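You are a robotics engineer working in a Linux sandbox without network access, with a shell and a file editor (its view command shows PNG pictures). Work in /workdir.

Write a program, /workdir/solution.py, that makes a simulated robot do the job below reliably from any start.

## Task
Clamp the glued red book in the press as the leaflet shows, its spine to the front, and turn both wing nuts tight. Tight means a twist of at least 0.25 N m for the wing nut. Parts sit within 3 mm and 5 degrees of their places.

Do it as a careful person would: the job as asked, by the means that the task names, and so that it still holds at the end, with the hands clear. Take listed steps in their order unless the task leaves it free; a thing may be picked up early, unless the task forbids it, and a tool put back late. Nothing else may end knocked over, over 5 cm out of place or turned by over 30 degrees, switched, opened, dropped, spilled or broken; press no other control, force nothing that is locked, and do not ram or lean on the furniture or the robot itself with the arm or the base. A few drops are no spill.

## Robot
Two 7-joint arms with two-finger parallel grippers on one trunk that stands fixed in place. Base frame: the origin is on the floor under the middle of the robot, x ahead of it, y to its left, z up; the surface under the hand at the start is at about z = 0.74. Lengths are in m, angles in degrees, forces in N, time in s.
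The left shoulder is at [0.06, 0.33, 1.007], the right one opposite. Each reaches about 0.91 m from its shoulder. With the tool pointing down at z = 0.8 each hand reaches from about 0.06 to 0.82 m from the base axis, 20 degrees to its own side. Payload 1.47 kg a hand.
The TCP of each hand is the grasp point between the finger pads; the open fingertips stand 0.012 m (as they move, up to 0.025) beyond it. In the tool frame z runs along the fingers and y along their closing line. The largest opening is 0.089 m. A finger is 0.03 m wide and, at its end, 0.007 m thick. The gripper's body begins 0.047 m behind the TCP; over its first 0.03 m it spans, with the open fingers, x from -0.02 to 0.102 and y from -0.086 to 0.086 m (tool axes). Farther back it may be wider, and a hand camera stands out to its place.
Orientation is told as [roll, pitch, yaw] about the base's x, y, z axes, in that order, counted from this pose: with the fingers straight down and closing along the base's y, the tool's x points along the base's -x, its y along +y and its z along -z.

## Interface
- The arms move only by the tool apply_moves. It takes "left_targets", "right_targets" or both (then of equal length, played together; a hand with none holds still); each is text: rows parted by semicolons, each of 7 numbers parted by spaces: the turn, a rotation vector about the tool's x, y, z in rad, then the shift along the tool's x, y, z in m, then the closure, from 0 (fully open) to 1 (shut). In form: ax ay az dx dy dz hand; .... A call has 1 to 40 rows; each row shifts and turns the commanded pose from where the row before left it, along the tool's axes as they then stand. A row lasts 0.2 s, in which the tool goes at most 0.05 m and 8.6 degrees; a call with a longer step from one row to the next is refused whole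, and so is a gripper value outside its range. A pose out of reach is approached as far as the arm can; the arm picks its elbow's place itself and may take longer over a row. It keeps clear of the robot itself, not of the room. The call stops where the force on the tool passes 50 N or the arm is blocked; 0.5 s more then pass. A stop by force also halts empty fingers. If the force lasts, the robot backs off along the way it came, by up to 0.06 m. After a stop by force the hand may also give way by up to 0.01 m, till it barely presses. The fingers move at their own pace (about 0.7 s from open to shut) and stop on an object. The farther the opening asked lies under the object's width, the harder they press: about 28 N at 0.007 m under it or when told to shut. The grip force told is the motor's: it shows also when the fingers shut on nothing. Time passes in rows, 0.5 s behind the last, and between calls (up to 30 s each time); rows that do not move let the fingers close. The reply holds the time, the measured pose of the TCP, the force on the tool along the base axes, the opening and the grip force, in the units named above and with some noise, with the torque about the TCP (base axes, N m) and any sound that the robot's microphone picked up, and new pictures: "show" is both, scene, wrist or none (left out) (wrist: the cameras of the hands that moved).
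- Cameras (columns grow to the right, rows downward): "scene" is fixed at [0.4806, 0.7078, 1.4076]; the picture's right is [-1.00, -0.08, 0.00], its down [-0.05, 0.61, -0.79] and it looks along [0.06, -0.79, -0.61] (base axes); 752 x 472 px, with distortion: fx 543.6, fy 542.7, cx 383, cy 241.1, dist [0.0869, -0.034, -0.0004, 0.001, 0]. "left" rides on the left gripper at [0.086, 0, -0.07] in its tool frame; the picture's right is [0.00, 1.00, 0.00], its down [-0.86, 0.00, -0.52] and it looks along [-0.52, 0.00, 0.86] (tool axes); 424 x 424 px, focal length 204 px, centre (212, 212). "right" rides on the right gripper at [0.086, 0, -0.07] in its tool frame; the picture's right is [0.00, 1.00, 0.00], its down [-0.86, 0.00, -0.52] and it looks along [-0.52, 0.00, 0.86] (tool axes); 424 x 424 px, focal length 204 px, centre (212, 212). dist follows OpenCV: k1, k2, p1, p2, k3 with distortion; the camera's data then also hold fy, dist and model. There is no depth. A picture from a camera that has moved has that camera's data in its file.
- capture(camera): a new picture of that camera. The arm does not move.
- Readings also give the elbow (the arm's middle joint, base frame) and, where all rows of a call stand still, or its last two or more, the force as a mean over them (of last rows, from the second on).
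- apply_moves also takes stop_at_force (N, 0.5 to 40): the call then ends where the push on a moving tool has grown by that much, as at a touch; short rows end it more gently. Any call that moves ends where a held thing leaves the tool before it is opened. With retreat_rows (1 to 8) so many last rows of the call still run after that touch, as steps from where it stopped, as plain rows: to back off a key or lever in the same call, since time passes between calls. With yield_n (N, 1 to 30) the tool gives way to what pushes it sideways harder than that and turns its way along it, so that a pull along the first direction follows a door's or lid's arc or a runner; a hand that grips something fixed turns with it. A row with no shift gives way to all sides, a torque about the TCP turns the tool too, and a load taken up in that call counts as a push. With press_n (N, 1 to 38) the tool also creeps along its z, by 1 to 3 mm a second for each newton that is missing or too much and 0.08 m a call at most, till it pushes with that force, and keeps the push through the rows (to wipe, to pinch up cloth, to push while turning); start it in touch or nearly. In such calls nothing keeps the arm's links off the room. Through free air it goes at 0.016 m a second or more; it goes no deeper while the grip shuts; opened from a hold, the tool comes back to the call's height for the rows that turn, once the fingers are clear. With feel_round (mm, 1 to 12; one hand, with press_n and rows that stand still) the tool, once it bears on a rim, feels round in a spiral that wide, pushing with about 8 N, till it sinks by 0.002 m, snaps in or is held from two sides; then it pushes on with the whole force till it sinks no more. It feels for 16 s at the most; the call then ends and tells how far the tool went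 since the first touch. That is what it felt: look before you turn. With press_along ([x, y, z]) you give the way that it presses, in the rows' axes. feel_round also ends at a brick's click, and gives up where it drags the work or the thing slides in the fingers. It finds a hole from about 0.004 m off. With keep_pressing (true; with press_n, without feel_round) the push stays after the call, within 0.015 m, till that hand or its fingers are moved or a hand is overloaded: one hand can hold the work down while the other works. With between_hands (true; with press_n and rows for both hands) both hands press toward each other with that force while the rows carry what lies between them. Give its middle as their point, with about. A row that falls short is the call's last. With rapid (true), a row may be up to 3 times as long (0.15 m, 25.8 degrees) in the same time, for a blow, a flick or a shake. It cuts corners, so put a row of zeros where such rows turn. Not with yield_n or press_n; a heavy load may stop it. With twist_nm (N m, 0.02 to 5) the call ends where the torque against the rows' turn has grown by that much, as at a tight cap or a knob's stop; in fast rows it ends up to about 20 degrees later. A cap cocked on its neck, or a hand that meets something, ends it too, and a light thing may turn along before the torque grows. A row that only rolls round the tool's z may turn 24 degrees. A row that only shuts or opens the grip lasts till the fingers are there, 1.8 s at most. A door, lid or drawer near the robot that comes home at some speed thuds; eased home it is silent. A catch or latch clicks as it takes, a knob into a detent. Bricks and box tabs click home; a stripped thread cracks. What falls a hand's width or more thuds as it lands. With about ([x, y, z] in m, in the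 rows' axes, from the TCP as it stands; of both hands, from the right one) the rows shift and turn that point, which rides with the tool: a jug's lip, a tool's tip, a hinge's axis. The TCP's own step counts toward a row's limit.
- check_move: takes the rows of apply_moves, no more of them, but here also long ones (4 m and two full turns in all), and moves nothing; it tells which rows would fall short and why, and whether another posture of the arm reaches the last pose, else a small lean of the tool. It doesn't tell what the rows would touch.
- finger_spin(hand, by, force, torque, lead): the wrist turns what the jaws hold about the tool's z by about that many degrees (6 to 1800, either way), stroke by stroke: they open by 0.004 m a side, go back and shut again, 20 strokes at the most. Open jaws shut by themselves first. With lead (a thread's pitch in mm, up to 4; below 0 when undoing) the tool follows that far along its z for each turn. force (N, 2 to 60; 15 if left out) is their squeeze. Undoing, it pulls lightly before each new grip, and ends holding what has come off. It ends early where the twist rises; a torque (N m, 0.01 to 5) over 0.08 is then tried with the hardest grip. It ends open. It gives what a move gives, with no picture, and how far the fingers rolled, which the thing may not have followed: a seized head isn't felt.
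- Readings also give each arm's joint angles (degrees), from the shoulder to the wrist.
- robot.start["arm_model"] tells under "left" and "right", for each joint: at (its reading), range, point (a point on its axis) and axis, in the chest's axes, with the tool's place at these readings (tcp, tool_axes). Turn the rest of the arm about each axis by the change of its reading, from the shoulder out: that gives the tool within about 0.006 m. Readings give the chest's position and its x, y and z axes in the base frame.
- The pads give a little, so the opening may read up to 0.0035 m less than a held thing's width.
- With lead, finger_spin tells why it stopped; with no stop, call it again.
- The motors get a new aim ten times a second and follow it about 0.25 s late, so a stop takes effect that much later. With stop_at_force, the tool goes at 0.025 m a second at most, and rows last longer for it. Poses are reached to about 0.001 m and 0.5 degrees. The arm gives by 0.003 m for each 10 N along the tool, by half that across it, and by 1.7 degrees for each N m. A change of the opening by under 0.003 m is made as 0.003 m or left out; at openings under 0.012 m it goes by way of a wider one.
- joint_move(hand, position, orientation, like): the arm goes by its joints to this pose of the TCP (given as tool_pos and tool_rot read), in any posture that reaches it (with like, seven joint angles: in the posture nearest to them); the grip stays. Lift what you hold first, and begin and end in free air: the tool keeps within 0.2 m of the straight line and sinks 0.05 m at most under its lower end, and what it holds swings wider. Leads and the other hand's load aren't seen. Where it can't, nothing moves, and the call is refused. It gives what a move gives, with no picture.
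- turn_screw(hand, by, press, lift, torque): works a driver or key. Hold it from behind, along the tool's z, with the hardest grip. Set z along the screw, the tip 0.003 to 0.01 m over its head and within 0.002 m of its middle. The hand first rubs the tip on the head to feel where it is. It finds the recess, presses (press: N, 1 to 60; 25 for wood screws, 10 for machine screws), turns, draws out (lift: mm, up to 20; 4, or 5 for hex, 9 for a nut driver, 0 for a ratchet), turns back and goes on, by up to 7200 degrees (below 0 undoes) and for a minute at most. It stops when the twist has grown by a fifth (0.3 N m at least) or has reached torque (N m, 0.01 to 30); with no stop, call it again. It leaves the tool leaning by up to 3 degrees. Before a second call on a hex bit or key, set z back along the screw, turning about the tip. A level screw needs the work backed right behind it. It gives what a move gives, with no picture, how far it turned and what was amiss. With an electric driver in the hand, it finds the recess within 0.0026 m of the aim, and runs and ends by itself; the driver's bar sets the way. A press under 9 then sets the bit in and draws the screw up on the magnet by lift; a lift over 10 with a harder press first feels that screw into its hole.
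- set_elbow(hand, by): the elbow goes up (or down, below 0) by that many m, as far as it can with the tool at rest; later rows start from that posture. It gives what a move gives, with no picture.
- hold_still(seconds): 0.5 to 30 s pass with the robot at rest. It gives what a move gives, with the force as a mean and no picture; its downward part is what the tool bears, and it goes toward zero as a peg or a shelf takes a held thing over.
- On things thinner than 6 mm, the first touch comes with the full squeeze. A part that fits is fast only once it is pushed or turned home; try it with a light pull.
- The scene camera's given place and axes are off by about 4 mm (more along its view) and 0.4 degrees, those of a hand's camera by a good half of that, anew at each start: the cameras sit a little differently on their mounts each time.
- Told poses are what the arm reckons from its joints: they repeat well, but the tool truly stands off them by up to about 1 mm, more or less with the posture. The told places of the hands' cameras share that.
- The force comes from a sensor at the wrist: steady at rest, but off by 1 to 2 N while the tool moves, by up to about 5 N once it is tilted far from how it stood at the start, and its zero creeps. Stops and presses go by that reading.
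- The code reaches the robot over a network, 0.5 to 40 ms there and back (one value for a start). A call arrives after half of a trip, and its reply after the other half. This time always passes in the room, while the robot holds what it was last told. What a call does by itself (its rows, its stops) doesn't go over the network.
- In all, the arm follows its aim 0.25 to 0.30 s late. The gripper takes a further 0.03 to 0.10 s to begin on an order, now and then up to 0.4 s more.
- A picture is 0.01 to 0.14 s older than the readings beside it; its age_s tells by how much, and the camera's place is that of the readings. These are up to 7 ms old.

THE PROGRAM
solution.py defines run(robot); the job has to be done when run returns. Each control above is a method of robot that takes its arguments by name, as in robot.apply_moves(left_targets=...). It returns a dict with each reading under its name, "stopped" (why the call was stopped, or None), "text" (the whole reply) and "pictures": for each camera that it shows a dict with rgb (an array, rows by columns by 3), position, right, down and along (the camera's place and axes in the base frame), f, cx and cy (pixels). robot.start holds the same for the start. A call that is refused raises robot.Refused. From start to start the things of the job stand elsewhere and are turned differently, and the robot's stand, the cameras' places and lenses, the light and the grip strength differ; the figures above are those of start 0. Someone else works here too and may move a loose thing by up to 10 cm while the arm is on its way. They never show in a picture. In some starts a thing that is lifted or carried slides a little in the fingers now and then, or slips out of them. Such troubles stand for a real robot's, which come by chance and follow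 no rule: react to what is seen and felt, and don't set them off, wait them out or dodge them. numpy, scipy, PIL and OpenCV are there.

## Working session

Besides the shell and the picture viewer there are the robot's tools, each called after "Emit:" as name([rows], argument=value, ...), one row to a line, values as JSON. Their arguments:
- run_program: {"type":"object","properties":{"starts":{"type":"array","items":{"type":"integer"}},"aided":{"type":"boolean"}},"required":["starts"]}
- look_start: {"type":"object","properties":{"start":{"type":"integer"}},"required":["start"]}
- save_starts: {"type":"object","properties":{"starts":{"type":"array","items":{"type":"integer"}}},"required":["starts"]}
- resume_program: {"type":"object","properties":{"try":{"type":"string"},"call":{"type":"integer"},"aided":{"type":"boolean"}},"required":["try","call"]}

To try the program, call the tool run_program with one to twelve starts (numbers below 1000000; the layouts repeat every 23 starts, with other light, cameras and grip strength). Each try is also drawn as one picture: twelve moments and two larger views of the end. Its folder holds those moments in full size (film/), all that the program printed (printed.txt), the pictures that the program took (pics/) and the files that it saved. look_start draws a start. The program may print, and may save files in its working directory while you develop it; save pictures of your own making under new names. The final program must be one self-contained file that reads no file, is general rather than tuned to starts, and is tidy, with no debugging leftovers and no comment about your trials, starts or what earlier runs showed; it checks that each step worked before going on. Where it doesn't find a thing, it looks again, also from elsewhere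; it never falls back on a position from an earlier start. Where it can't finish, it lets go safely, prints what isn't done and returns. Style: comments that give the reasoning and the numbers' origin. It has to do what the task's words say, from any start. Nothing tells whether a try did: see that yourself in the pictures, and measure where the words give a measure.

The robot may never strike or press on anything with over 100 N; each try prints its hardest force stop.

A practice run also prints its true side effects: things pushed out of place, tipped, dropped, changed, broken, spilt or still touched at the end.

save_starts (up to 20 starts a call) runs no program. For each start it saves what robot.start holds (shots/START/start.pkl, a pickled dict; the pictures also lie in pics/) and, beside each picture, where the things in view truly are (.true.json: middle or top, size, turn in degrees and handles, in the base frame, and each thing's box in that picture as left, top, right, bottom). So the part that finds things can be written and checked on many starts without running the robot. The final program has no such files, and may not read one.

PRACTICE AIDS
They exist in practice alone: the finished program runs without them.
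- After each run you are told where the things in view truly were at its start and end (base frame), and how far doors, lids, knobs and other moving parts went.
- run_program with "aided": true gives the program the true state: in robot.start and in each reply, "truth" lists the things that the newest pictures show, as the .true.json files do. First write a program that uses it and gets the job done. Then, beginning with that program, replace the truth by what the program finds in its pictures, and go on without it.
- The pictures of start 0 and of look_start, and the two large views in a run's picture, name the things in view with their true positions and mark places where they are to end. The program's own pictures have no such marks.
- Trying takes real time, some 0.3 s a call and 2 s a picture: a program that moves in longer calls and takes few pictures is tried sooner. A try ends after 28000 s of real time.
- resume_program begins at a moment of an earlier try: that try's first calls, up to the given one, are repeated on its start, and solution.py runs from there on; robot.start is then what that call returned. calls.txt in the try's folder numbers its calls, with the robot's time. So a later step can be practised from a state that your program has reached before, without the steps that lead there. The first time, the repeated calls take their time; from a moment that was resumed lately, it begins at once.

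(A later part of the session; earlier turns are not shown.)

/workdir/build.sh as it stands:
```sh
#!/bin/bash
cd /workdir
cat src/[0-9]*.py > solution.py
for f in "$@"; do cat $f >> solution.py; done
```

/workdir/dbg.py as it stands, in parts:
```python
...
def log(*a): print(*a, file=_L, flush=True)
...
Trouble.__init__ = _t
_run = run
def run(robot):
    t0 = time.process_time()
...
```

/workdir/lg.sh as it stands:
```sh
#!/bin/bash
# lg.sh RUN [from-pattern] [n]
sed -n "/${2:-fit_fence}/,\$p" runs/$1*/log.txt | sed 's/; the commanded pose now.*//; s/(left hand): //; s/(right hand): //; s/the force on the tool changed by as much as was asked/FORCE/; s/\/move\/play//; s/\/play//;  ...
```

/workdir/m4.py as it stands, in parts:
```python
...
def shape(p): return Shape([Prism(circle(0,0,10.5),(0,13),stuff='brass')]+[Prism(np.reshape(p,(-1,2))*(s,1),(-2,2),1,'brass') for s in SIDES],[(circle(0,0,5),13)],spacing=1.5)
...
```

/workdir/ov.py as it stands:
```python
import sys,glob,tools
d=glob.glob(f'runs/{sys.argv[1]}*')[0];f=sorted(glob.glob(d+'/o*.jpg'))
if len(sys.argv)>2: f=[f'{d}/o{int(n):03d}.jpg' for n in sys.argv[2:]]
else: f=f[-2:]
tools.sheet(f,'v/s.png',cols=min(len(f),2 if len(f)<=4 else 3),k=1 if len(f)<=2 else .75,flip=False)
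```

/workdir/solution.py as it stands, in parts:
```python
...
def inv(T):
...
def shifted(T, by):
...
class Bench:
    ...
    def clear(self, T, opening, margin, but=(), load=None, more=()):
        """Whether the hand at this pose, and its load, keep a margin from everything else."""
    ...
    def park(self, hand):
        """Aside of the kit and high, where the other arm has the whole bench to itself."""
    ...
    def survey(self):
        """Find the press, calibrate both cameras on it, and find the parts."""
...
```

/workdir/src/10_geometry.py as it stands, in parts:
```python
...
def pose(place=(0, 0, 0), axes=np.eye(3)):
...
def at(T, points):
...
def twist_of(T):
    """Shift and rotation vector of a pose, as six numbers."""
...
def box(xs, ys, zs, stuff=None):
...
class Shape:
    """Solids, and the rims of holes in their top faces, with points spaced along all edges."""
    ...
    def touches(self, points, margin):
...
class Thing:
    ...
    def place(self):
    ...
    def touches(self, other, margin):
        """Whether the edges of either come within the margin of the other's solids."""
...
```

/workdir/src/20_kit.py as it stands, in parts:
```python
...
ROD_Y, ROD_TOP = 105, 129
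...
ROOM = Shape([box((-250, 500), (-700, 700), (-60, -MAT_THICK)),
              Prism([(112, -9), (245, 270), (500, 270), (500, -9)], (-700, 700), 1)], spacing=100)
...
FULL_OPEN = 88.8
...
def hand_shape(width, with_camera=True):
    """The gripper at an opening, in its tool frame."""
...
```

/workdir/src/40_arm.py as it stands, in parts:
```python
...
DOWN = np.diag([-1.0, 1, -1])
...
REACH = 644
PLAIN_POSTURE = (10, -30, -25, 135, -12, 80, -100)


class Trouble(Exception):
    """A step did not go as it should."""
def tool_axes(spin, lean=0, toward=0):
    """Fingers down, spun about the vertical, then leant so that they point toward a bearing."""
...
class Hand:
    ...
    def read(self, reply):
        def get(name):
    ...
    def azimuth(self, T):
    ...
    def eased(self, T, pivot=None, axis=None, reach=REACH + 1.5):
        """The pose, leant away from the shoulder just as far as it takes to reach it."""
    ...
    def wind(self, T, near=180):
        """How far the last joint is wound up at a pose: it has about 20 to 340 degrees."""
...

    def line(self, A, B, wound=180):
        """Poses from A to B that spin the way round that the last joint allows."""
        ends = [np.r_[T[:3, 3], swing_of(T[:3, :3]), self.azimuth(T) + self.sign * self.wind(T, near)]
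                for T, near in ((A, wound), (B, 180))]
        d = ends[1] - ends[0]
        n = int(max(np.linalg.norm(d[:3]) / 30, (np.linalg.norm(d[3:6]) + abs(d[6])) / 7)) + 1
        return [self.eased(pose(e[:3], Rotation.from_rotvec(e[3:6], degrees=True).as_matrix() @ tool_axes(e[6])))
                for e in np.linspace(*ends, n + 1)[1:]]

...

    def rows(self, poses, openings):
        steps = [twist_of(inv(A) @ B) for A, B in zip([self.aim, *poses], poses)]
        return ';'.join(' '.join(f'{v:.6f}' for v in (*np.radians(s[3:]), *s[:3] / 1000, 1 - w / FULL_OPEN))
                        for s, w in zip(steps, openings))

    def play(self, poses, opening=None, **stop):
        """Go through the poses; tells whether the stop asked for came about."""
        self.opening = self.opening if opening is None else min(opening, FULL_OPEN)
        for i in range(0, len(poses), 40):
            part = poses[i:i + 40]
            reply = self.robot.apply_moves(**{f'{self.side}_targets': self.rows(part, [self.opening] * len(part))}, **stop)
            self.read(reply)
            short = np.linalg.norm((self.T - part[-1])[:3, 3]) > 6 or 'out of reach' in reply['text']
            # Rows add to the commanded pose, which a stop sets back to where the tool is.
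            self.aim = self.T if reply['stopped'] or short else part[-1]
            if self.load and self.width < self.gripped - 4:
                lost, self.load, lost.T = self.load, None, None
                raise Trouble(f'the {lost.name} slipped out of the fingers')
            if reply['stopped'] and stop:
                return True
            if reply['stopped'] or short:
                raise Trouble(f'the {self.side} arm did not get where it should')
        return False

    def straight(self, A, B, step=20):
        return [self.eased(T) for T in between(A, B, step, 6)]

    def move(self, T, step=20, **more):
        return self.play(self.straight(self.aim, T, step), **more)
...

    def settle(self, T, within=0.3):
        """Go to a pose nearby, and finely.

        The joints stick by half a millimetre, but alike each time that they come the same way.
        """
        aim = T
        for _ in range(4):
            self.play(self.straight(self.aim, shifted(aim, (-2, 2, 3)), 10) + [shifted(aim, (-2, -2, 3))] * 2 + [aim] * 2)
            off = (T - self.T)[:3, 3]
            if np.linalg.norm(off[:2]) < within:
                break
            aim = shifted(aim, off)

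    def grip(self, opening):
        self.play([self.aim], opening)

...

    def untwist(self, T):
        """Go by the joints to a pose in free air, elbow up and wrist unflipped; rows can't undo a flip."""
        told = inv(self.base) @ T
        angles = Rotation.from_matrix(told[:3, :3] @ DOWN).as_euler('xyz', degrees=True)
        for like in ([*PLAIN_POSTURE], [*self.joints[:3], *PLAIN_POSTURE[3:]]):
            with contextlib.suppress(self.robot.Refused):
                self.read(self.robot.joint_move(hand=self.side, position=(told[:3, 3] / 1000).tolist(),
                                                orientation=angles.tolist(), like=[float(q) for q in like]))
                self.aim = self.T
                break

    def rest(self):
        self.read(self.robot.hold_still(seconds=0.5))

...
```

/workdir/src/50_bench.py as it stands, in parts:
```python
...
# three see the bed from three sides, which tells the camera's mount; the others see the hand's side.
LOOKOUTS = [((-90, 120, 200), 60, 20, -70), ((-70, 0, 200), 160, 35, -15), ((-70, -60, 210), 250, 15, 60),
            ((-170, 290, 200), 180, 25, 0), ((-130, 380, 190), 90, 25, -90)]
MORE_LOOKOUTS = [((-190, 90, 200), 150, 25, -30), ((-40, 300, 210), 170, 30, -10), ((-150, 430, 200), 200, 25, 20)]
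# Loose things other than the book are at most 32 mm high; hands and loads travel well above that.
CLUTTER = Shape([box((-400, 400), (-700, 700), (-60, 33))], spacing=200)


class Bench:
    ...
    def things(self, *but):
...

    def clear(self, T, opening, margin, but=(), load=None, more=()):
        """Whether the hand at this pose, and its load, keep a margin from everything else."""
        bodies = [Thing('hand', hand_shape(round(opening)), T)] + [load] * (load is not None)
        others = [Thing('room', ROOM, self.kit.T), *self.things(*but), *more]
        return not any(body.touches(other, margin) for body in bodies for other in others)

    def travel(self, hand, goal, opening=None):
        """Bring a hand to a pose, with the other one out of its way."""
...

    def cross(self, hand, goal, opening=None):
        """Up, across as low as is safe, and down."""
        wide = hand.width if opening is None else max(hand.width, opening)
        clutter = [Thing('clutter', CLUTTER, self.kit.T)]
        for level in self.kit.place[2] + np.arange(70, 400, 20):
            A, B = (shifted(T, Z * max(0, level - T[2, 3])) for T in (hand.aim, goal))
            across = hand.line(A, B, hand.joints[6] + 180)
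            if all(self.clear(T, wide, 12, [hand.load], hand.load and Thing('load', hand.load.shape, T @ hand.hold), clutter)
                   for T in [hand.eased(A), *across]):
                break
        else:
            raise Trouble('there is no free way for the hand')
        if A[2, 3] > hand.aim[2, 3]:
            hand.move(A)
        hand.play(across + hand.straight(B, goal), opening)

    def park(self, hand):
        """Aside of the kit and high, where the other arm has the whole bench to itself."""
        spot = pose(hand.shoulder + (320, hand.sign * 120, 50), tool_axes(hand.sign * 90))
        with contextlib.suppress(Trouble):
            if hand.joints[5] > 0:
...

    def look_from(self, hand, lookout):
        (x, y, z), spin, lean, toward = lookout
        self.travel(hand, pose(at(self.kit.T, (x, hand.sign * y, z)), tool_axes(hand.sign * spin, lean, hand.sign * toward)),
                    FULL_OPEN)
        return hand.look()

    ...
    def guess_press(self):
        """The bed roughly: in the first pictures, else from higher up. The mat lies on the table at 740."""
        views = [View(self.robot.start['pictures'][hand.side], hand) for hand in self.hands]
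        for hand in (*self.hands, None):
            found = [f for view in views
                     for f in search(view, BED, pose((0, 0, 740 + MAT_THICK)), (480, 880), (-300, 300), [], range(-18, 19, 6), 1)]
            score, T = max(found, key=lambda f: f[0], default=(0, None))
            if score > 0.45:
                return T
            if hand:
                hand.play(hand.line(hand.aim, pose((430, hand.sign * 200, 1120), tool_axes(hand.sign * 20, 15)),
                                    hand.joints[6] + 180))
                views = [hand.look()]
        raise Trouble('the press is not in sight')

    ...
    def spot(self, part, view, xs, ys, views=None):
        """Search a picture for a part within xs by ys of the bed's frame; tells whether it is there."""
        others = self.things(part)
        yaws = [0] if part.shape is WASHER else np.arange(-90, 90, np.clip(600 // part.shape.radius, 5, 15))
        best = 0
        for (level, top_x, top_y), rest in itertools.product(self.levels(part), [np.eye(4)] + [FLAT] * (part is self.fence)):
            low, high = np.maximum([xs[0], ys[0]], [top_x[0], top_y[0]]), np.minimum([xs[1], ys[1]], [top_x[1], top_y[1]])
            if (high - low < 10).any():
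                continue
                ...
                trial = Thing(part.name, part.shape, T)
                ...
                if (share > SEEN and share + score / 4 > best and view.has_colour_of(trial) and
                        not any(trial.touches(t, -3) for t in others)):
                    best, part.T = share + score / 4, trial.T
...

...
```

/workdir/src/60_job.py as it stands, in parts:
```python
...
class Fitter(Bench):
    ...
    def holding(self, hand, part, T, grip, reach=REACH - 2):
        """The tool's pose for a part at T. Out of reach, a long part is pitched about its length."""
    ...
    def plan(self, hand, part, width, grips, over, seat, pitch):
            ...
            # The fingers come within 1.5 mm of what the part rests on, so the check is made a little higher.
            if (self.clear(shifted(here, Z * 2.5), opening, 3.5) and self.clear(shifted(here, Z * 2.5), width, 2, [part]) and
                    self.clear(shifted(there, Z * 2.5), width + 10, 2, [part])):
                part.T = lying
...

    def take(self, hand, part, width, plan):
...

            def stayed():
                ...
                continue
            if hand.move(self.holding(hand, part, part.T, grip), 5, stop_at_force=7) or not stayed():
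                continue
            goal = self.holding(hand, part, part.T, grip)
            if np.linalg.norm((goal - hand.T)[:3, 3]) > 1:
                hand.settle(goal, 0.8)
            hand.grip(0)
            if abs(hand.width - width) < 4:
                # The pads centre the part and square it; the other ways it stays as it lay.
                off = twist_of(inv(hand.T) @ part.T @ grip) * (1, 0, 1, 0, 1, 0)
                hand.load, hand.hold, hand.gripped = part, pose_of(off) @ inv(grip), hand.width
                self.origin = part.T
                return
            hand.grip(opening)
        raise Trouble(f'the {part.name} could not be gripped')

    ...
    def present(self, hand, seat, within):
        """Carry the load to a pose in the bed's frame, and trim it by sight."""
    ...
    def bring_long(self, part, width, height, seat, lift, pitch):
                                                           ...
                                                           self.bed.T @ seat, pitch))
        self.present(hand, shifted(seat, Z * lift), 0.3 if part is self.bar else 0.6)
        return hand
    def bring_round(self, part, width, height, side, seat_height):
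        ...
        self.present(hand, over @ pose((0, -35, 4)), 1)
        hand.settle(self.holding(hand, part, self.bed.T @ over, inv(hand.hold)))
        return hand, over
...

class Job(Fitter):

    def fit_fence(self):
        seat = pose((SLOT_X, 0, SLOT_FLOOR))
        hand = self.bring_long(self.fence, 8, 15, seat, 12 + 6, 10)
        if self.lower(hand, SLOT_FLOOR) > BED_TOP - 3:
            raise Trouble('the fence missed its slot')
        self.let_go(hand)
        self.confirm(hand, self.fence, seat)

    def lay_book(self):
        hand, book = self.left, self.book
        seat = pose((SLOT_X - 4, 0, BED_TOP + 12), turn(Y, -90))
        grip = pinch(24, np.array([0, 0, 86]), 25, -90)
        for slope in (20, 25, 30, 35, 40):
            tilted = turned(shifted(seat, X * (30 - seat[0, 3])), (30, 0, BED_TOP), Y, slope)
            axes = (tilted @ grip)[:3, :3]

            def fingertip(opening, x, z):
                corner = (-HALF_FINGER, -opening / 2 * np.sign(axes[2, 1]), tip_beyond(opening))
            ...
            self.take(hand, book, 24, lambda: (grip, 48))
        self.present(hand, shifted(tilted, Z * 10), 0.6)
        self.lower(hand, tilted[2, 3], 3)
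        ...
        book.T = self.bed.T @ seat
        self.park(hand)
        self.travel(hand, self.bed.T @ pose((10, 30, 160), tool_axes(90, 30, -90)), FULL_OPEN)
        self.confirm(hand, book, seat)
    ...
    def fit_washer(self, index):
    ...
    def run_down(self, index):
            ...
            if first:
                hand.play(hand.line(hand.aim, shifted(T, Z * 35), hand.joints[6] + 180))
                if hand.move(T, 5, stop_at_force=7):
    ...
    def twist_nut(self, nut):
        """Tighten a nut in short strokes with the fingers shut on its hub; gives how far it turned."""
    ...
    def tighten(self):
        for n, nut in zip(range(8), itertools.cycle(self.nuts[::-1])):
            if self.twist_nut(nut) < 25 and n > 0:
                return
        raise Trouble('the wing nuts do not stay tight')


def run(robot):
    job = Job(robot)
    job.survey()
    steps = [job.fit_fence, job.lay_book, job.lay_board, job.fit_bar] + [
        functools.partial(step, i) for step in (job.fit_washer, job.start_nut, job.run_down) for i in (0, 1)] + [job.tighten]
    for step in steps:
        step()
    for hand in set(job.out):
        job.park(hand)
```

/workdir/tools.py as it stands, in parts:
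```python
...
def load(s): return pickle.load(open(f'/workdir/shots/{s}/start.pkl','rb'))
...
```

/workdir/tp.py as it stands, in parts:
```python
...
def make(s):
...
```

```bash
cd /workdir && cat runs/025_start1/log.txt
```

```text
same [0.2 0.2 0.2] [0.2 0.2 0.2]
same [ 0.  -0.4  0.3] [ 0.  -0.4  0.3]
same [0.4 0.  0. ] [0.4 0.  0. ]
same [ 0.1 -0.1 -0.2] [ 0.1 -0.1 -0.2]
same [0.4 0.  0.3] [0.4 0.  0.3]
vert [ 0.1 -0.1 -0.5] [ 0.1 -0.1 -0.5]
vert [-0.1 -0.1 -0.8] [-0.1 -0.1 -0.8]
vert [-0.1 -0.1 -0.3] [-0.1 -0.1 -0.3]
vert [ 0.1 -0.1 -1.1] [ 0.1 -0.1 -1.1]
step [-0.2 -0.1 -0.9] [ 0.1 -0.1 -0.9]
step [-0.5 -0.1 -0.9] [ 0.1 -0.1 -0.9]
step [ 0.3 -0.6 -0.8] [ 1.2 -0.6 -0.8]
step [ 0.2  0.6 -1. ] [ 1.4  0.6 -1. ]
step [-0.1  0.4 -0.9] [ 1.4  0.4 -0.9]
step [ 0.7 -0.1 -1. ] [ 2.5 -0.1 -1. ]
step [ 0.3  0.  -1. ] [ 2.4  0.  -1. ]
step [ 0.  0. -1.] [ 2.4  0.  -1. ]
step [ 0.3  0.  -1. ] [ 2.4  0.  -1. ]
step [ 0.6  0.  -1. ] [ 2.4  0.  -1. ]
step [ 0.9  0.  -1. ] [ 2.4  0.  -1. ]
step [ 0.2  0.2 -1. ] [ 1.4  0.2 -1. ]
step [ 0.6  0.1 -1. ] [ 1.5  0.1 -1. ]
step [ 0.9  0.1 -1. ] [ 1.5  0.1 -1. ]
step [-0.1  0.1 -0.8] [ 0.2  0.1 -0.8]
step [ 0.4  0.1 -0.8] [ 0.4  0.1 -0.8]
step [ 0.7  0.1 -0.7] [ 0.4  0.1 -0.7]
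step [ 1.   0.1 -0.7] [ 0.4  0.1 -0.7]
step [ 0.4 -0.2 -0.7] [ 0.4  0.1 -0.7]
step [ 0.4 -0.5 -0.7] [ 0.4  0.1 -0.7]
step [ 0.7  0.1 -0.7] [ 0.7  1.  -0.7]
step [ 0.7 -0.2 -0.6] [ 0.7  1.  -0.6]
step [-0.2 -0.3 -0.3] [-0.2  1.2 -0.3]
step [ 0.2  0.7 -0.7] [ 0.2  2.5 -0.7]
step [ 0.3  0.3 -0.5] [ 0.3  2.4 -0.5]
step [ 0.3 -0.  -0.5] [ 0.3  2.4 -0.5]
step [ 0.3  0.3 -0.5] [ 0.3  2.4 -0.5]
step [ 0.3  0.6 -0.6] [ 0.3  2.4 -0.6]
step [ 0.3  0.9 -0.5] [ 0.3  2.4 -0.5]
step [ 0.5 -0.4 -0.5] [ 0.5  0.8 -0.5]
step [ 0.5 -0.  -0.4] [ 0.5  0.9 -0.4]
step [ 0.5  0.3 -0.5] [ 0.5  0.9 -0.5]
step [ 0.2 -0.3 -0.2] [ 0.2  0.  -0.2]
step [ 0.1  0.1 -0.4] [ 0.1  0.1 -0.4]
step [ 0.1  0.3 -0.4] [ 0.1  0.  -0.4]
step [ 0.1  0.7 -0.4] [ 0.1  0.1 -0.4]
wait [ 0.1  0.1 -0.4] [ 0.1  0.1 -0.4]
wait [ 0.1  0.  -0.4] [ 0.1  0.  -0.4]
wait [ 0.1  0.  -0.4] [ 0.1  0.  -0.4]
spiral [ 0.2  0.1 -0.5] [ 0.2  0.1 -0.5]
spiral [ 0.2  0.6 -0.7] [ 0.2  0.6 -0.7]
spiral [ 1.   0.2 -0.6] [ 1.   0.2 -0.6]
spiral [-0.1 -0.1 -0.5] [-0.1 -0.1 -0.5]
spiral [ 0.1 -0.2 -0.6] [ 0.1 -0.2 -0.6]
spiral [ 0.1  0.  -0.4] [ 0.1  0.  -0.4]
spiral [-0.4  0.  -0.9] [-0.4  0.  -0.9]
spiral [-0.1  0.  -0.7] [-0.1  0.  -0.7]
```

```bash
cd /workdir && python3 - <<'E'
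p='src/40_arm.py';s=open(p).read()
a=s.index("    def settle(");b=s.index("    def grip(")
s=s[:a]+'''    def settle(self, T, within):
        """Go to a pose nearby, finely. The joints stick by chance within a millimetre, so come at it anew till it is met."""
        aim = T
        for _ in range(6):
            self.play(self.straight(self.aim, shifted(aim, (-2, 2, 3)), 10) + [shifted(aim, (-2, -2, 3))] * 2 + [aim] * 2)
            off = (T - self.T)[:3, 3]
            if np.linalg.norm(off[:2]) < within:
                break
            aim = shifted(aim, off / 3)

'''+s[b:]
open(p,'w').write(s)

p='src/60_job.py';s=open(p).read()
s=s.replace("""            if hand.move(self.holding(hand, part, part.T, grip), 5, stop_at_force=7) or not stayed():
                continue
            goal = self.holding(hand, part, part.T, grip)
            if np.linalg.norm((goal - hand.T)[:3, 3]) > 1:
                hand.settle(goal, 0.8)
""","""            goal = self.holding(hand, part, part.T, grip)
            if hand.move(goal, 5, stop_at_force=7):
                # A touch this late is only the mat under the fingertips.
                if hand.T[2, 3] > goal[2, 3] + 2.5:
                    continue
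                hand.move(shifted(hand.T, Z * 1.5))
            if not stayed():
                continue
            goal = self.holding(hand, part, part.T, grip)
            if np.linalg.norm((goal - hand.T)[:2, 3]) > 1.2:
                hand.settle(shifted(goal, Z * (hand.aim[2, 3] - goal[2, 3])), 1)
""")
s=s.replace("""            if (self.clear(shifted(here, Z * 2.5), opening, 3.5) and self.clear(shifted(here, Z * 2.5), width, 2, [part]) and
                    self.clear(shifted(there, Z * 2.5), width + 10, 2, [part])):""","""            here, there = shifted(here, Z * 4), shifted(there, Z * 4)
            if self.clear(here, opening, 3.5) and self.clear(here, width, 2, [part]) and self.clear(there, width + 10, 2, [part]):""")
s=s.replace("0.3 if part is self.bar else 0.6","0.35 if part is self.bar else 0.7").replace("self.present(hand, shifted(tilted, Z * 10), 0.6)","self.present(hand, shifted(tilted, Z * 10), 0.7)")
s=s.replace("hand.settle(self.holding(hand, part, self.bed.T @ over, inv(hand.hold)))","hand.settle(self.holding(hand, part, self.bed.T @ over, inv(hand.hold)), 0.35)")
s=s.replace("""            if self.twist_nut(nut) < 25 and n > 0:
                return
""","""            if self.twist_nut(nut) < 25 and n > 0:
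                self.tight = True
                return
""")
s=s.replace("""            if met:
                break
""","""            if met:
                break
        self.down.add(nut)
""")
s=s.replace("""class Job(Fitter):
""","""class Job(Fitter):

    def __init__(self, robot):
        super().__init__(robot)
        self.down, self.tight = set(), False

    def to_do(self):
        \"\"\"The steps that are not done, in the leaflet's order.\"\"\"
        steps = [('fence in its slot', self.fit_fence, self.fence in self.seats),
                 ('book on the bed', self.lay_book, self.book in self.seats),
                 ('pressing board on the book', self.lay_board, self.board in self.seats),
                 ('cross bar on the rods', self.fit_bar, self.bar in self.seats)]
        for what, step, parts, done in (('washer on its rod', self.fit_washer, self.washers, self.seats),
                                        ('wing nut on its rod', self.start_nut, self.nuts, self.seats),
                                        ('wing nut run down', self.run_down, self.nuts, self.down)):
            steps += [(f'{side} {what}', functools.partial(step, i), parts[i] in done) for i, side in enumerate(('left', 'right'))]
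        steps.append(('wing nuts tight', self.tighten, self.tight))
        return [(name, step) for name, step, done in steps if not done]
""")
a=s.index("\n\ndef run(robot)")
s=s[:a]+'''

def run(robot):
    job = Job(robot)
    job.survey()
    while job.to_do():
        job.to_do()[0][1]()
    for hand in set(job.out):
        job.park(hand)
'''
open(p,'w').write(s)

s=open('dbg.py').read()
s=s.replace("_run = run\n","""_todo = Job.to_do
def _td(s):
    idx = lambda p: s.parts.index(p)
    st = dict(T=[t.T for t in (s.kit, s.bed, *s.parts)], seats={idx(p): T for p, T in s.seats.items()}, out=[h.side for h in s.out], down=[idx(p) for p in s.down],
              hands=[dict(mount=h.mount, base=h.base, aim=h.aim, opening=h.opening, hold=h.hold, gripped=h.gripped, load=h.load and idx(h.load)) for h in s.hands])
    r = _todo(s)
    if _S.get('last') != _S['n']:
        _S['last'] = _S['n']; pickle.dump(st, open(f"s{_S['n']:03d}.pkl", 'wb')); log('=== STEP', _S['n'], r[0][0] if r else 'end')
    return r
Job.to_do = _td
def _restore(s):
    st = pickle.loads(_STATE)
    for t, T in zip((s.kit, s.bed, *s.parts), st['T']): t.T = T
    s.seats = {s.parts[i]: T for i, T in st['seats'].items()}; s.out = {h for h in s.hands if h.side in st['out']}; s.down = {s.parts[i] for i in st['down']}
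    for h, d in zip(s.hands, st['hands']):
        h.__dict__.update(d); h.load = None if d['load'] is None else s.parts[d['load']]
        h.rest(); _S['n'] = _N + (h.sign < 0) + 1
_run = run
""")
open('dbg.py','w').write(s)
E
cat > res.sh <<'E'
#!/bin/bash
# res.sh RUN CALL : build a solution that goes on from that saved step
cd /workdir; ./build.sh dbg.py
python3 - <<P >> solution.py
import glob
b=open(glob.glob('runs/$1*/s%03d.pkl'%$2)[0],'rb').read()
print('_STATE =',repr(b));print('_N = $2');print('Job.survey = _restore')
P
E
chmod +x res.sh; ./build.sh dbg.py
```

```text
(no output)
```

Emit:
run_program(starts=[1], aided=true)

```text
start 1: the program ran to its end; ended at 226 s after 125 calls; force stops 0; side effects: none; picture: runs/026_start1/film.png
truly, at the start (base frame, m): fence strip middle [0.458, 0.285, 0.765], turned -90.0 degrees; glued book middle [0.675, 0.285, 0.803], turned 0.0 degrees; pressing board middle [0.579, 0.339, 0.762], turned -107.0 degrees; cross bar middle [0.665, -0.265, 0.76], turned -90.0 degrees; washer middle [0.578, -0.205, 0.758], turned -90.0 degrees; washer middle [0.578, -0.305, 0.758], turned -90.0 degrees; wing nut middle [0.478, -0.205, 0.762], turned 116.0 degrees; wing nut middle [0.482, -0.362, 0.762], turned -107.0 degrees; press kit board middle [0.58, 0.015, 0.759], turned -90.0 degrees; book press bed middle [0.635, 0.015, 0.814], turned -90.0 degrees
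truly, at the end (base frame, m): fence strip middle [0.688, 0.015, 0.799], turned -90.0 degrees; glued book middle [0.63, 0.016, 0.807], turned 178.0 degrees; pressing board middle [0.636, 0.015, 0.832], turned 90.0 degrees; cross bar middle [0.636, 0.016, 0.856], turned -90.0 degrees; washer middle [0.578, -0.205, 0.758], turned -90.0 degrees; washer middle [0.578, -0.305, 0.758], turned -90.0 degrees; wing nut middle [0.478, -0.205, 0.762], turned 116.0 degrees; wing nut middle [0.482, -0.362, 0.762], turned -107.0 degrees; book press bed middle [0.635, 0.015, 0.814], turned -90.0 degrees; press kit board middle [0.58, 0.015, 0.759], turned -90.0 degrees; book press leaflet middle [0.907, -0.182, 0.873], turned -96.0 degrees
1))
                                                   ^^^^^^^^^^^^^^^^^^^^^^^^^^^^^^^^^^^^^^^^^^^^^^^^^^^^^^^^^^^^^^^^^
  File "solution.py", line 851, in plan
    raise Trouble(f'the {part.name} lies where the hand cannot take it')
<run_path>.Trouble: the washer lies where the hand cannot take it
```

```bash
cd /workdir && grep STEP runs/026*/log.txt; ./build.sh; cat > t5.py <<'E'
from tp import *
import pickle
J=make(1);st=pickle.load(open('runs/026_start1/s125.pkl','rb'))
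for t,T in zip((J.kit,J.bed,*J.parts),st['T']): t.T=T;print(t.name,twist_of(inv(st['T'][0])@T))
oc=J.clear
n=0
def clear(T,o,m,but=(),**k):
    global n
    r=oc(T,o,m,but);n+=1
    if not r and n<8:
        b=Thing('hand',hand_shape(round(o)),T);print(o,m,T[:3,3]-J.kit.place,[t.name for t in J.things(*but) if b.touches(t,m)])
    return r
J.clear=clear
try: J.fit_washer(0)
except Trouble as e: print(e,n)
E
python3 t5.py
```

```text
=== STEP 36 fence in its slot
=== STEP 55 book on the bed
=== STEP 83 pressing board on the book
=== STEP 100 cross bar on the rods
=== STEP 125 left washer on its rod
mat [ 0.  0.  0. -0.  0. -0.]
bed [-0.13  0.38  0.16 -0.02 -0.03  0.05]
book [ 48.36   0.4   58.03  -0.3  -90.07  -0.27]
pressing board [ 0.41  0.49 69.86 -0.03 -0.03 -0.19]
cross bar [ 0.57  1.25 96.17 -0.   -0.03  0.11]
fence [52.84 -0.03 34.18 -0.02 -0.03  0.13]
wing nut [-152.89 -377.      0.01   -0.05   -0.15  -16.3 ]
wing nut [-156.85 -220.02   -0.08   -0.11   -0.12   26.16]
washer [ -56.66 -219.81    8.15   -0.07   -0.14   -0.21]
washer [ -56.66 -219.81    8.15   -0.07   -0.14   -0.21]
30 2 [ -61.42 -220.44   34.07] ['washer']
30 2 [ -61.23 -221.18   34.07] ['washer']
30 2 [ -61.48 -219.68   34.07] ['washer']
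the washer lies where the hand cannot take it 437
```

```bash
cd /workdir && python3 - <<'E'
p='src/50_bench.py';s=open(p).read()
s=s.replace("not any(trial.touches(t, -3) for t in others)):","not any(trial.touches(t, -3) or t.shape is part.shape and np.linalg.norm(t.place - trial.place) < 18\n                                for t in others)):")
open(p,'w').write(s)
import pickle,numpy as np
st=pickle.load(open('runs/026_start1/s125.pkl','rb'));st['T'][-1]=st['T'][-1].copy();st['T'][-1][1,3]-=100;pickle.dump(st,open('runs/026_start1/s125.pkl','wb'))
E
./res.sh 026 125
```

```text
(no output)
```

Emit:
resume_program(try="runs/026_start1", call=123, aided=true)

```text
start 1: the program ran to its end; ended at 330 s after 74 calls; force stops 0; side effects: none; picture: runs/027_start1/film.png
truly, at the start (base frame, m): fence strip middle [0.458, 0.285, 0.765], turned -90.0 degrees; glued book middle [0.675, 0.285, 0.803], turned 0.0 degrees; pressing board middle [0.579, 0.339, 0.762], turned -107.0 degrees; cross bar middle [0.665, -0.265, 0.76], turned -90.0 degrees; washer middle [0.578, -0.205, 0.758], turned -90.0 degrees; washer middle [0.578, -0.305, 0.758], turned -90.0 degrees; wing nut middle [0.478, -0.205, 0.762], turned 116.0 degrees; wing nut middle [0.482, -0.362, 0.762], turned -107.0 degrees; press kit board middle [0.58, 0.015, 0.759], turned -90.0 degrees; book press bed middle [0.635, 0.015, 0.814], turned -90.0 degrees
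truly, at the end (base frame, m): fence strip middle [0.688, 0.015, 0.799], turned -90.0 degrees; glued book middle [0.63, 0.016, 0.807], turned 171.0 degrees; pressing board middle [0.636, 0.015, 0.832], turned 90.0 degrees; cross bar middle [0.636, 0.016, 0.856], turned -90.0 degrees; washer middle [0.635, 0.12, 0.868], turned -64.0 degrees; washer middle [0.635, -0.089, 0.868], turned -66.0 degrees; wing nut middle [0.478, -0.205, 0.762], turned 116.0 degrees; wing nut middle [0.635, 0.12, 0.89], turned -142.0 degrees; book press bed middle [0.635, 0.015, 0.814], turned -90.0 degrees; press kit board middle [0.58, 0.015, 0.759], turned -90.0 degrees; book press leaflet middle [0.907, -0.182, 0.873], turned -96.0 degrees
e 677, in cross
    hand.play(across + hand.straight(B, goal), opening)
    ~~~~~~~~~^^^^^^^^^^^^^^^^^^^^^^^^^^^^^^^^^^^^^^^^^^
  File "solution.py", line 553, in play
    raise Trouble(f'the {self.side} arm did not get where it should')
<run_path>.Trouble: the right arm did not get where it should
```

```bash
cd /workdir && ./lg.sh 027 "STEP" 100
```

```text
=== STEP 127 left washer on its rod
128 233s _washer/bring_round/take/travel/cross r [ -62.9 -221.3 90.8] w54.2 F[-0.1 0.1 -0.5] Tz-0.01 q[ 57 22 -51 143 -37 -23 44]
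 fit@130 round/take/stayed/follow washer share 0.92 moved [ 0.3 0.4 0. -0. -0. -0.2] onbed [ -56.2 -220.4 8. 0. -0.1 -80.4] est-true [-0.6 0.6 -1.8] tilt 0 yaw -90.0
131 237s fit_washer/bring_round/take r [ -61.1 -220.9 30.9] w54.2 F[-0.6 -0.3 -0.6] Tz0.02 q[ 53 36 -46 141 -31 -34 45]
 fit@133 round/take/stayed/follow washer share 0.92 moved [ 0.1 0. 0. -0. -0. 0.1] onbed [ -56.2 -220.5 8. 0. -0.1 -80.3] est-true [-0.5 0.5 -1.8] tilt 0 yaw -90.0
134 239s fit_washer/bring_round/take/grip r [ -61.3 -220.9 31.1] w29.1 F[-0.7 -0.2 -0.5] Tz0.01 q[ 53 36 -46 141 -31 -34 45]
135 241s bring_round/present/travel/cross r [ -62.4 -219.3 170.6] w29.1 F[ 0.2 0.1 -0.4] Tz0.00 q[ 74 2 -67 142 -44 -4 43]
136 244s sher/bring_round/present/travel/cross r [-31.7 81.6 159. ] w29.1 F[ 0.1 0.1 -0.4] Tz0.00 q[ 38 28 0 109 -1 4 1]
 fit@138 t/watch_load/watch_press bed share 0.90 moved [ 0.5 -0.3 0. -0. -0. 0.1] onbed [ 0. 0. -0. -0. 0. -0.] est-true [-0.5 0.6 -2.4] tilt 0 yaw -90.0
 fit@138 round/present/watch_load washer share 0.91 moved [-0.9 0.6 1.1 -0.1 -0. 0. ] onbed [-28.6 85.4 136.7 -0.3 -0.4 -51.8] est-true [ 0.1 1. -0.9] tilt 0 yaw -62.0
139 247s fit_washer/bring_round/present/settle r [-31.1 79.8 158.5] w29.1 F[ 0. 0.3 -0.2] Tz-0.03 q[ 38 28 0 109 -1 4 1]
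140 249s fit_washer/bring_round/settle r [ -3.6 102.1 153.7] w29.1 F[-0.3 0.1 -0.4] Tz-0.03 q[ 38 34 0 100 -1 7 1]
141 251s fit_washer/bring_round/settle r [ -3.5 101.3 154.4] w29.1 F[-0.1 0.4 -0.3] Tz-0.04 q[ 38 34 0 100 -1 7 1]
142 252s fit_washer/bring_round/settle r [ -3.5 101.2 155. ] w29.1 F[-0.2 0.2 -0.1] Tz-0.03 q[ 38 34 0 100 -1 7 1]
143 254s fit_washer/bring_round/settle r [ -3.2 101.5 154.7] w29.1 F[ 0.1 0.4 -0.6] Tz-0.02 q[ 38 34 0 100 -1 7 1]
144 255s fit_washer/bring_round/settle r [ -2.9 100.1 155. ] w29.1 F[-0.1 0.5 0. ] Tz-0.04 q[ 38 34 0 100 -1 7 1]
145 257s fit_washer/bring_round/settle r [ -3.3 100.6 155.6] w29.1 F[ 0.2 0.4 -0.3] Tz-0.01 q[ 38 34 0 100 -1 7 1]
146 258s fit_washer/lower/feel r [ -3.4 100.8 148.5] w29.1 F[ 0.1 -0.3 0.7] Tz0.02 q[ 38 34 0 100 -1 6 1] stopped in row 5 FORCE
147 260s fit_washer/let_go/grip r [ -3.5 100.9 148.2] w41.2 F[0. 0. 0.] Tz0.01 q[ 38 34 0 100 -1 6 1]
148 260s fit_washer/let_go r [ -3. 100.8 173.7] w41.2 F[ 0.4 0.6 -0.2] Tz-0.03 q[38 32 0 99 -1 9 1]
 fit@150 sher/confirm/watch_press bed share 0.83 moved [-0. 0.5 -0. -0. 0. -0. ] onbed [ 0. 0. -0. 0. -0. -0.] est-true [-0.5 1.1 -2.4] tilt 0 yaw -90.0
 fit@150 fit_washer/confirm washer share 0.89 moved [-0.1 -0.7 0. -0. -0. -0.1] onbed [ -0.6 104.7 118. -0. 0. -51.9] est-true [-0.9 0.7 -1.6] tilt 0 yaw -64.0
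=== STEP 150 right washer on its rod
151 266s _washer/bring_round/take/travel/cross r [ -61.6 -320. 89.9] w54.2 F[ 0.2 -0.4 0.1] Tz0.04 q[ 59 33 -70 141 -58 -34 69]
 fit@153 round/take/stayed/follow washer share 0.94 moved [ 0.3 0.6 0. -0. -0. -0. ] onbed [ -56.7 -320.6 8. 0. -0.1 -90.3] est-true [-0.4 0.6 -1.8] tilt 0 yaw -90.0
154 270s fit_washer/bring_round/take r [ -60.7 -319.4 28.8] w54.2 F[ 0.2 -0.3 -0.4] Tz0.03 q[ 54 48 -62 141 -44 -44 66]
 fit@156 round/take/stayed/follow washer share 0.94 moved [ 0.2 0. 0. -0. 0. -0.2] onbed [ -56.6 -320.8 8.1 0. -0.1 -90.5] est-true [-0.4 0.4 -1.8] tilt 0 yaw -90.0
157 272s fit_washer/bring_round/take/grip r [ -60.3 -319.5 30.6] w30.1 F[ 0.1 -1.5 2.8] Tz0.07 q[ 54 48 -62 141 -44 -44 66]
158 274s bring_round/present/travel/cross r [ -61.2 -319.7 108.5] w30.1 F[ 0.1 -0.1 -0.9] Tz0.01 q[ 61 28 -73 141 -63 -30 71]
159 276s sher/bring_round/present/travel/cross r [ -35. -119. 158.9] w30.1 F[ 0.3 0. -0.6] Tz0.00 q[ 62 29 -58 112 -104 -29 111]
 fit@161 t/watch_load/watch_press bed share 0.90 moved [ 0.9 -0.1 0. 0. -0. -0. ] onbed [ 0. 0. 0. -0. -0. -0.] est-true [ 0.5 0.9 -2.4] tilt 0 yaw -90.0
 fit@161 round/present/watch_load washer share 0.92 moved [-1. 1.3 0.7 0. -0. -0. ] onbed [ -32.1 -116.5 136.8 -0.1 0. -67.5] est-true [ 0.4 0.4 -0.9] tilt 0 yaw -67.0
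162 278s fit_washer/bring_round/present/settle r [ -34.8 -120.6 158.3] w30.1 F[ 0.5 0.1 -0.2] Tz0.01 q[ 62 29 -58 112 -104 -29 111]
163 281s fit_washer/bring_round/settle r [ -2.5 -106.9 153.3] w30.1 F[ 0.1 0.1 -0.5] Tz-0.01 q[ 58 37 -57 102 -103 -33 117]
164 282s fit_washer/bring_round/settle r [ -2.5 -107.1 154.2] w30.1 F[0.4 0.2 0.1] Tz0.00 q[ 58 37 -57 102 -103 -33 117]
165 284s fit_washer/bring_round/settle r [ -2.7 -107.4 154.4] w30.1 F[ 0. 0.3 -0.3] Tz-0.02 q[ 58 37 -57 102 -104 -33 117]
166 285s fit_washer/bring_round/settle r [ -2.8 -107.5 154.6] w30.1 F[-0.3 0.4 -0.4] Tz-0.04 q[ 58 37 -57 102 -104 -33 117]
167 287s fit_washer/lower/feel r [ -3.2 -106.9 148.3] w30.1 F[-0.1 -0.1 0.6] Tz0.00 q[ 58 37 -56 102 -102 -32 115] stopped in row 5 FORCE
168 288s fit_washer/let_go/grip r [ -3.2 -106.9 148.2] w41.5 F[ 0.2 -0.4 0. ] Tz0.04 q[ 58 37 -56 102 -102 -32 115]
169 289s fit_washer/let_go r [ -3.3 -107.7 173.4] w41.5 F[ 0. 0.4 -0.5] Tz-0.04 q[ 60 37 -60 99 -107 -36 121]
 fit@171 sher/confirm/watch_press bed share 0.81 moved [-0.1 0. 0. 0. 0. 0. ] onbed [ 0. -0. 0. -0. -0. -0.] est-true [ 0.4 1. -2.4] tilt 0 yaw -90.0
 fit@171 fit_washer/confirm washer share 0.89 moved [-0.7 -0.3 0. -0. -0. 0.1] onbed [ -0.5 -104.4 118. -0. 0. -67.1] est-true [-0.1 0.5 -1.7] tilt 0 yaw -66.0
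=== STEP 171 left wing nut on its rod
172 293s art_nut/bring_round/take/travel/cross r [-154.4 -382.4 89.2] w45.0 F[ 0.1 0.1 -0.1] Tz0.01 q[ 5 45 -45 112 -109 -78 26]
 fit@174 round/take/stayed/follow wing nut share 0.96 moved [ 0.7 0.1 0. -0. 0. -0.4] onbed [-153.9 -377.4 -0.2 -0. -0.1 -16.8] est-true [-0.9 0.8 -2.4] tilt 0 yaw -107.0
175 298s start_nut/bring_round/take r [-153. -382.8 29.5] w45.0 F[0.5 0.2 0.3] Tz0.04 q[ 2 52 -41 111 -104 -75 21]
 fit@177 round/take/stayed/follow wing nut share 0.91 moved [ 0.5 0. 0. -0. 0. -0.4] onbed [-153.4 -377.5 -0.2 -0. -0.1 -17.1] est-true [-0.5 0.7 -2.4] tilt 0 yaw -107.0
178 300s start_nut/bring_round/take/settle r [-152.4 -382.6 29.8] w45.0 F[-0.1 0.3 0.2] Tz-0.02 q[ 2 52 -41 111 -104 -75 21]
179 302s start_nut/bring_round/take/settle r [-152.8 -382.3 30.3] w45.0 F[0.1 0.7 0.1] Tz0.00 q[ 2 51 -40 111 -104 -75 21]
180 303s start_nut/bring_round/take/settle r [-153.2 -381.3 30.3] w45.0 F[0.1 0.6 0.3] Tz-0.01 q[ 2 51 -40 111 -104 -75 21]
181 304s start_nut/bring_round/take/grip r [-152.8 -381.3 30.7] w20.8 F[0.4 1. 0.8] Tz-0.04 q[ 3 52 -42 112 -104 -76 20]
182 305s bring_round/present/travel/cross r [-153.2 -381.8 90.6] w20.8 F[ 0.4 0.2 -0.6] Tz0.03 q[ 6 44 -46 112 -109 -78 27]
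183 310s _nut/bring_round/present/travel/cross r [-29.5 80.4 168.8] w20.8 F[ 0.2 0.3 -0.8] Tz-0.02 q[ 62 52 -54 71 -112 -43 138]
 fit@185 t/watch_load/watch_press bed share 0.93 moved [-0.4 0.1 0. -0. -0. 0. ] onbed [ 0. 0. 0. 0. -0. 0.] est-true [-0. 1. -2.4] tilt 0 yaw -90.0
 fit@185 round/present/watch_load wing nut share 0.91 moved [-0.9 -0.1 0.6 -0. -0.3 -0. ] onbed [-28. 83.3 138.4 0. 0. -51.7] est-true [ 0.2 0.3 -1.7] tilt 0 yaw -142.0
186 312s start_nut/bring_round/present/settle r [-29.1 79.6 168.1] w20.8 F[ 0.4 0.2 -0.5] Tz0.01 q[ 62 52 -54 72 -112 -43 137]
187 315s start_nut/bring_round/settle r [ -1.5 101. 163.8] w20.8 F[ 0.2 0.1 -0.4] Tz-0.01 q[ 55 63 -58 49 -112 -50 150]
188 316s start_nut/bring_round/settle r [ -1.9 100.7 163.9] w20.8 F[ 0. 0.3 -0.7] Tz-0.02 q[ 55 63 -58 49 -111 -50 149]
189 318s start_nut/bring_round/settle r [ -1.2 101.5 163.8] w20.8 F[ 0.6 0.4 -0.6] Tz0.01 q[ 55 64 -58 48 -111 -50 150]
190 319s start_nut/bring_round/settle r [ -2.1 101.6 163.7] w20.8 F[ 0. 0.3 -0.2] Tz-0.02 q[ 55 63 -58 49 -111 -50 150]
191 321s start_nut/bring_round/settle r [ -1.6 101.5 163.4] w20.8 F[ 0.3 0.1 -0.7] Tz0.01 q[ 55 63 -58 49 -111 -50 150]
192 322s start_nut/bring_round/settle r [ -1.2 101.7 163.6] w20.8 F[-0.1 0. -0.7] Tz-0.01 q[ 55 64 -58 49 -111 -50 150]
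193 324s start_nut/lower/feel r [ -1.5 101.8 158.9] w20.8 F[ 0.1 0.2 -0.2] Tz-0.01 q[ 55 64 -58 49 -111 -49 149] stopped in row 4 FORCE
194 325s start_nut/feel r [ -1.3 101.8 159.3] w20.8 F[ 0.2 0.1 -0.5] Tz0.01 q[ 55 64 -58 50 -111 -49 149] stopped in row 2 FORCE
195 326s start_nut/let_go/grip r [ -1.3 101.9 159.3] w32.9 F[0.1 0. 0.1] Tz0.00 q[ 55 64 -58 50 -111 -49 149]
196 327s start_nut/let_go r [ -1. 101.6 193.8] w32.9 F[-0.2 -0.5 -0.3] Tz0.02 q[ 51 65 -61 38 -112 -56 157]
 fit@198 _nut/confirm/watch_press bed share 0.84 moved [ 0.4 0. 0. -0. -0. -0. ] onbed [ 0. 0. 0. -0. -0. -0.] est-true [ 0.3 1. -2.4] tilt 0 yaw -90.0
 fit@198 start_nut/confirm wing nut share 0.95 moved [-0.2 -0.2 0. 0. -0. 0.3] onbed [ -0.3 105. 127.8 0. -0. -51.6] est-true [ 0.3 1. -2.2] tilt 0 yaw -142.0
=== STEP 198 right wing nut on its rod
199 330s art_nut/bring_round/take/travel/cross r [-54.7 -4.2 185.7] w45.0 F[ 0.4 -0.1 -0.7] Tz0.02 q[ 68 79 -105 67 -89 -81 176] right hand out of reach, approached as far as the arm can: row 9 (row 9: joint 7 at its end (1 is at the shoulder); short by 0.014 
!!! TROUBLE start_nut/bring_round/take/travel/cross the right arm did not get where it should
Traceback (most recent call last):
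 File "solution.py", line 1241, in run
 try: _run(_Robot(robot))
 ~~~~^^^^^^^^^^^^^^^
 File "solution.py", line 1160, in run
 job.to_do()[0][1]()
 ~~~~~~~~~~~~~~~~~^^
 File "solution.py", line 1046, in start_nut
 hand, over = self.bring_round(nut, 20.8, 1.5, side, ROD_TOP - 1.2)
 ~~~~~~~~~~~~~~~~^^^^^^^^^^^^^^^^^^^^^^^^^^^^^^^^^^^^^
 File "solution.py", line 952, in bring_round
 self.take(hand, part, width, lambda: self.plan(hand, part, width, grips, self.bed.T @ over,
 ~~~~~~~~~^^^^^^^^^^^^^^^^^^^^^^^^^^^^^^^^^^^^^^^^^^^^^^^^^^^^^^^^^^^^^^^^^^^^^^^^^^^^^^^^^^
 File "solution.py", line 866, in take
 self.travel(hand, shifted(self.holding(hand, part, part.T, grip), Z * 60), opening)
 ~~~~~~~~~~~^^^^^^^^^^^^^^^^^^^^^^^^^^^^^^^^^^^^^^^^^^^^^^^^^^^^^^^^^^^^^^^^^^^^^^^^
 File "solution.py", line 661, in travel
 self.cross(hand, goal, opening)
 ~~~~~~~~~~^^^^^^^^^^^^^^^^^^^^^
 File "solution.py", line 677, in cross
 hand.play(across + hand.straight(B, goal), opening)
 ~~~~~~~~~^^^^^^^^^^^^^^^^^^^^^^^^^^^^^^^^^^^^^^^^^^
 File "solution.py", line 553, in play
 raise Trouble(f'the {self.side} arm did not get where it should')
<run_path>.Trouble: the right arm did not get where it should

cpu 1.39503983
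```

```bash
cd /workdir && python3 - <<'E'
p='src/40_arm.py';s=open(p).read()
a=s.index("    def untwist(");b=s.index("    def rest(")
s=s[:a]+'''    def swing(self, T):
        """Go by the joints to a pose in free air, elbow up and wrist unflipped. Long runs of rows would flip it."""
        told = inv(self.base) @ T
        angles = Rotation.from_matrix(told[:3, :3] @ DOWN).as_euler('xyz', degrees=True)
        wrist = [110, 0, 50, self.wind(T) - 180]
        for shoulder in ([15 - self.sign * self.azimuth(T), 10, -15], self.joints[:3]):
            with contextlib.suppress(self.robot.Refused):
                reply = self.robot.joint_move(hand=self.side, position=(told[:3, 3] / 1000).tolist(),
                                              orientation=angles.tolist(), like=[float(q) for q in (*shoulder, *wrist)])
                return self.arrive(reply, T)
        self.play(self.line(self.aim, T))

'''+s[b:]
a=s.index("    def play(");b=s.index("    def straight(")
s=s[:a]+'''    def play(self, poses, opening=None, **stop):
        """Go through the poses; tells whether the stop asked for came about."""
        self.opening = self.opening if opening is None else min(opening, FULL_OPEN)
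        for i in range(0, len(poses), 40):
            part = poses[i:i + 40]
            if self.arrive(self.robot.apply_moves(**{f'{self.side}_targets': self.rows(part)}, **stop), part[-1], bool(stop)):
                return True
        return False

    def arrive(self, reply, T, may_stop=False):
        """Take in the reply to a move toward T; tells whether it was stopped."""
        self.read(reply)
        short = np.linalg.norm((self.T - T)[:3, 3]) > 6 or 'out of reach' in reply['text']
        # Rows add to the commanded pose, which a stop sets back to where the tool is.
        self.aim = self.T if reply['stopped'] or short else T
        if self.load and self.width < self.gripped - 4:
            lost, self.load, lost.T = self.load, None, None
            raise Trouble(f'the {lost.name} slipped out of the fingers')
        if (reply['stopped'] or short) and not (reply['stopped'] and may_stop):
            raise Trouble(f'the {self.side} arm did not get where it should')
        return bool(reply['stopped'])

'''+s[b:]
s=s.replace("""    def rows(self, poses, openings):""","""    def rows(self, poses):""").replace("""1 - w / FULL_OPEN))
                        for s, w in zip(steps, openings))""","""1 - self.opening / FULL_OPEN))
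                        for s in steps)""")
s=s.replace("PLAIN_POSTURE = (10, -30, -25, 135, -12, 80, -100)\n","")
s=s.replace("def line(self, A, B, wound=180):","def line(self, A, B):").replace("((A, wound), (B, 180))","((A, self.joints[6] + 180), (B, 180))")
open(p,'w').write(s)

p='src/50_bench.py';s=open(p).read()
a=s.index("    def cross(");b=s.index("    def look_from(")
s=s[:a]+'''    def cross(self, hand, goal, opening=None):
        """Up, across and down. A move by the joints may sag 50 mm, so it starts that far over the rods."""
        body = hand_shape(round(hand.width)).corners
        if hand.load:
            body = np.vstack([body, at(hand.hold, hand.load.shape.corners)])
        hang = -min((body @ T[2, :3]).min() for T in [hand.aim, *hand.line(hand.aim, goal)])
        level = self.kit.place[2] + ROD_TOP + 52 + hang
        A, B = (shifted(T, Z * max(0, level - T[2, 3])) for T in (hand.aim, goal))
        if A[2, 3] > hand.aim[2, 3] + 5:
            hand.move(A)
        hand.swing(hand.eased(B))
        if B[2, 3] > goal[2, 3] + 1 or opening not in (None, hand.opening):
            hand.move(goal, opening=opening)

    def park(self, hand):
        """Aside of the kit and high, where the other arm has the whole bench to itself."""
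        self.cross(hand, pose(hand.shoulder + (320, hand.sign * 120, 20), tool_axes(hand.sign * 90)))
        self.out.discard(hand)

'''+s[b:]
s=s.replace("""# Loose things other than the book are at most 32 mm high; hands and loads travel well above that.
CLUTTER = Shape([box((-400, 400), (-700, 700), (-60, 33))], spacing=200)
""","")
s=s.replace("""                hand.play(hand.line(hand.aim, pose((430, hand.sign * 200, 1120), tool_axes(hand.sign * 20, 15)),
                                    hand.joints[6] + 180))
""","""                hand.swing(pose((430, hand.sign * 200, 1120), tool_axes(hand.sign * 20, 15)))
""")
s=s.replace("""LOOKOUTS = [((-90, 120, 200), 60, 20, -70), ((-70, 0, 200), 160, 35, -15), ((-70, -60, 210), 250, 15, 60),
            ((-170, 290, 200), 180, 25, 0), ((-130, 380, 190), 90, 25, -90)]
MORE_LOOKOUTS = [((-190, 90, 200), 150, 25, -30), ((-40, 300, 210), 170, 30, -10), ((-150, 430, 200), 200, 25, 20)]""",
"""LOOKOUTS = [((-90, 120, 205), 60, 20, -70), ((-70, 0, 205), 160, 35, -15), ((-70, -60, 210), 250, 15, 60),
            ((-150, 290, 205), 180, 25, 0), ((-110, 380, 205), 90, 25, -90)]
MORE_LOOKOUTS = [((-190, 90, 205), 150, 25, -30), ((-40, 300, 210), 170, 30, -10), ((-150, 430, 205), 200, 25, 20)]""")
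s=s.replace("""    def clear(self, T, opening, margin, but=(), load=None, more=()):
        \"\"\"Whether the hand at this pose, and its load, keep a margin from everything else.\"\"\"
        bodies = [Thing('hand', hand_shape(round(opening)), T)] + [load] * (load is not None)
        others = [Thing('room', ROOM, self.kit.T), *self.things(*but), *more]
        return not any(body.touches(other, margin) for body in bodies for other in others)
""","""    def clear(self, T, opening, margin, but=()):
        \"\"\"Whether a hand at this pose keeps a margin from everything.\"\"\"
        body = Thing('hand', hand_shape(round(opening)), T)
        return not any(body.touches(other, margin) for other in (Thing('room', ROOM, self.kit.T), *self.things(*but)))
""")
open(p,'w').write(s)
p='src/60_job.py';s=open(p).read()
s=s.replace(", hand.joints[6] + 180)",")")
s=s.replace("""        self.park(hand)
        self.travel(hand, self.bed.T @ pose((10, 30, 160)""","""        self.travel(hand, self.bed.T @ pose((10, 30, 160)""")
open(p,'w').write(s)
E
./build.sh dbg.py
```

```text
(no output)
```

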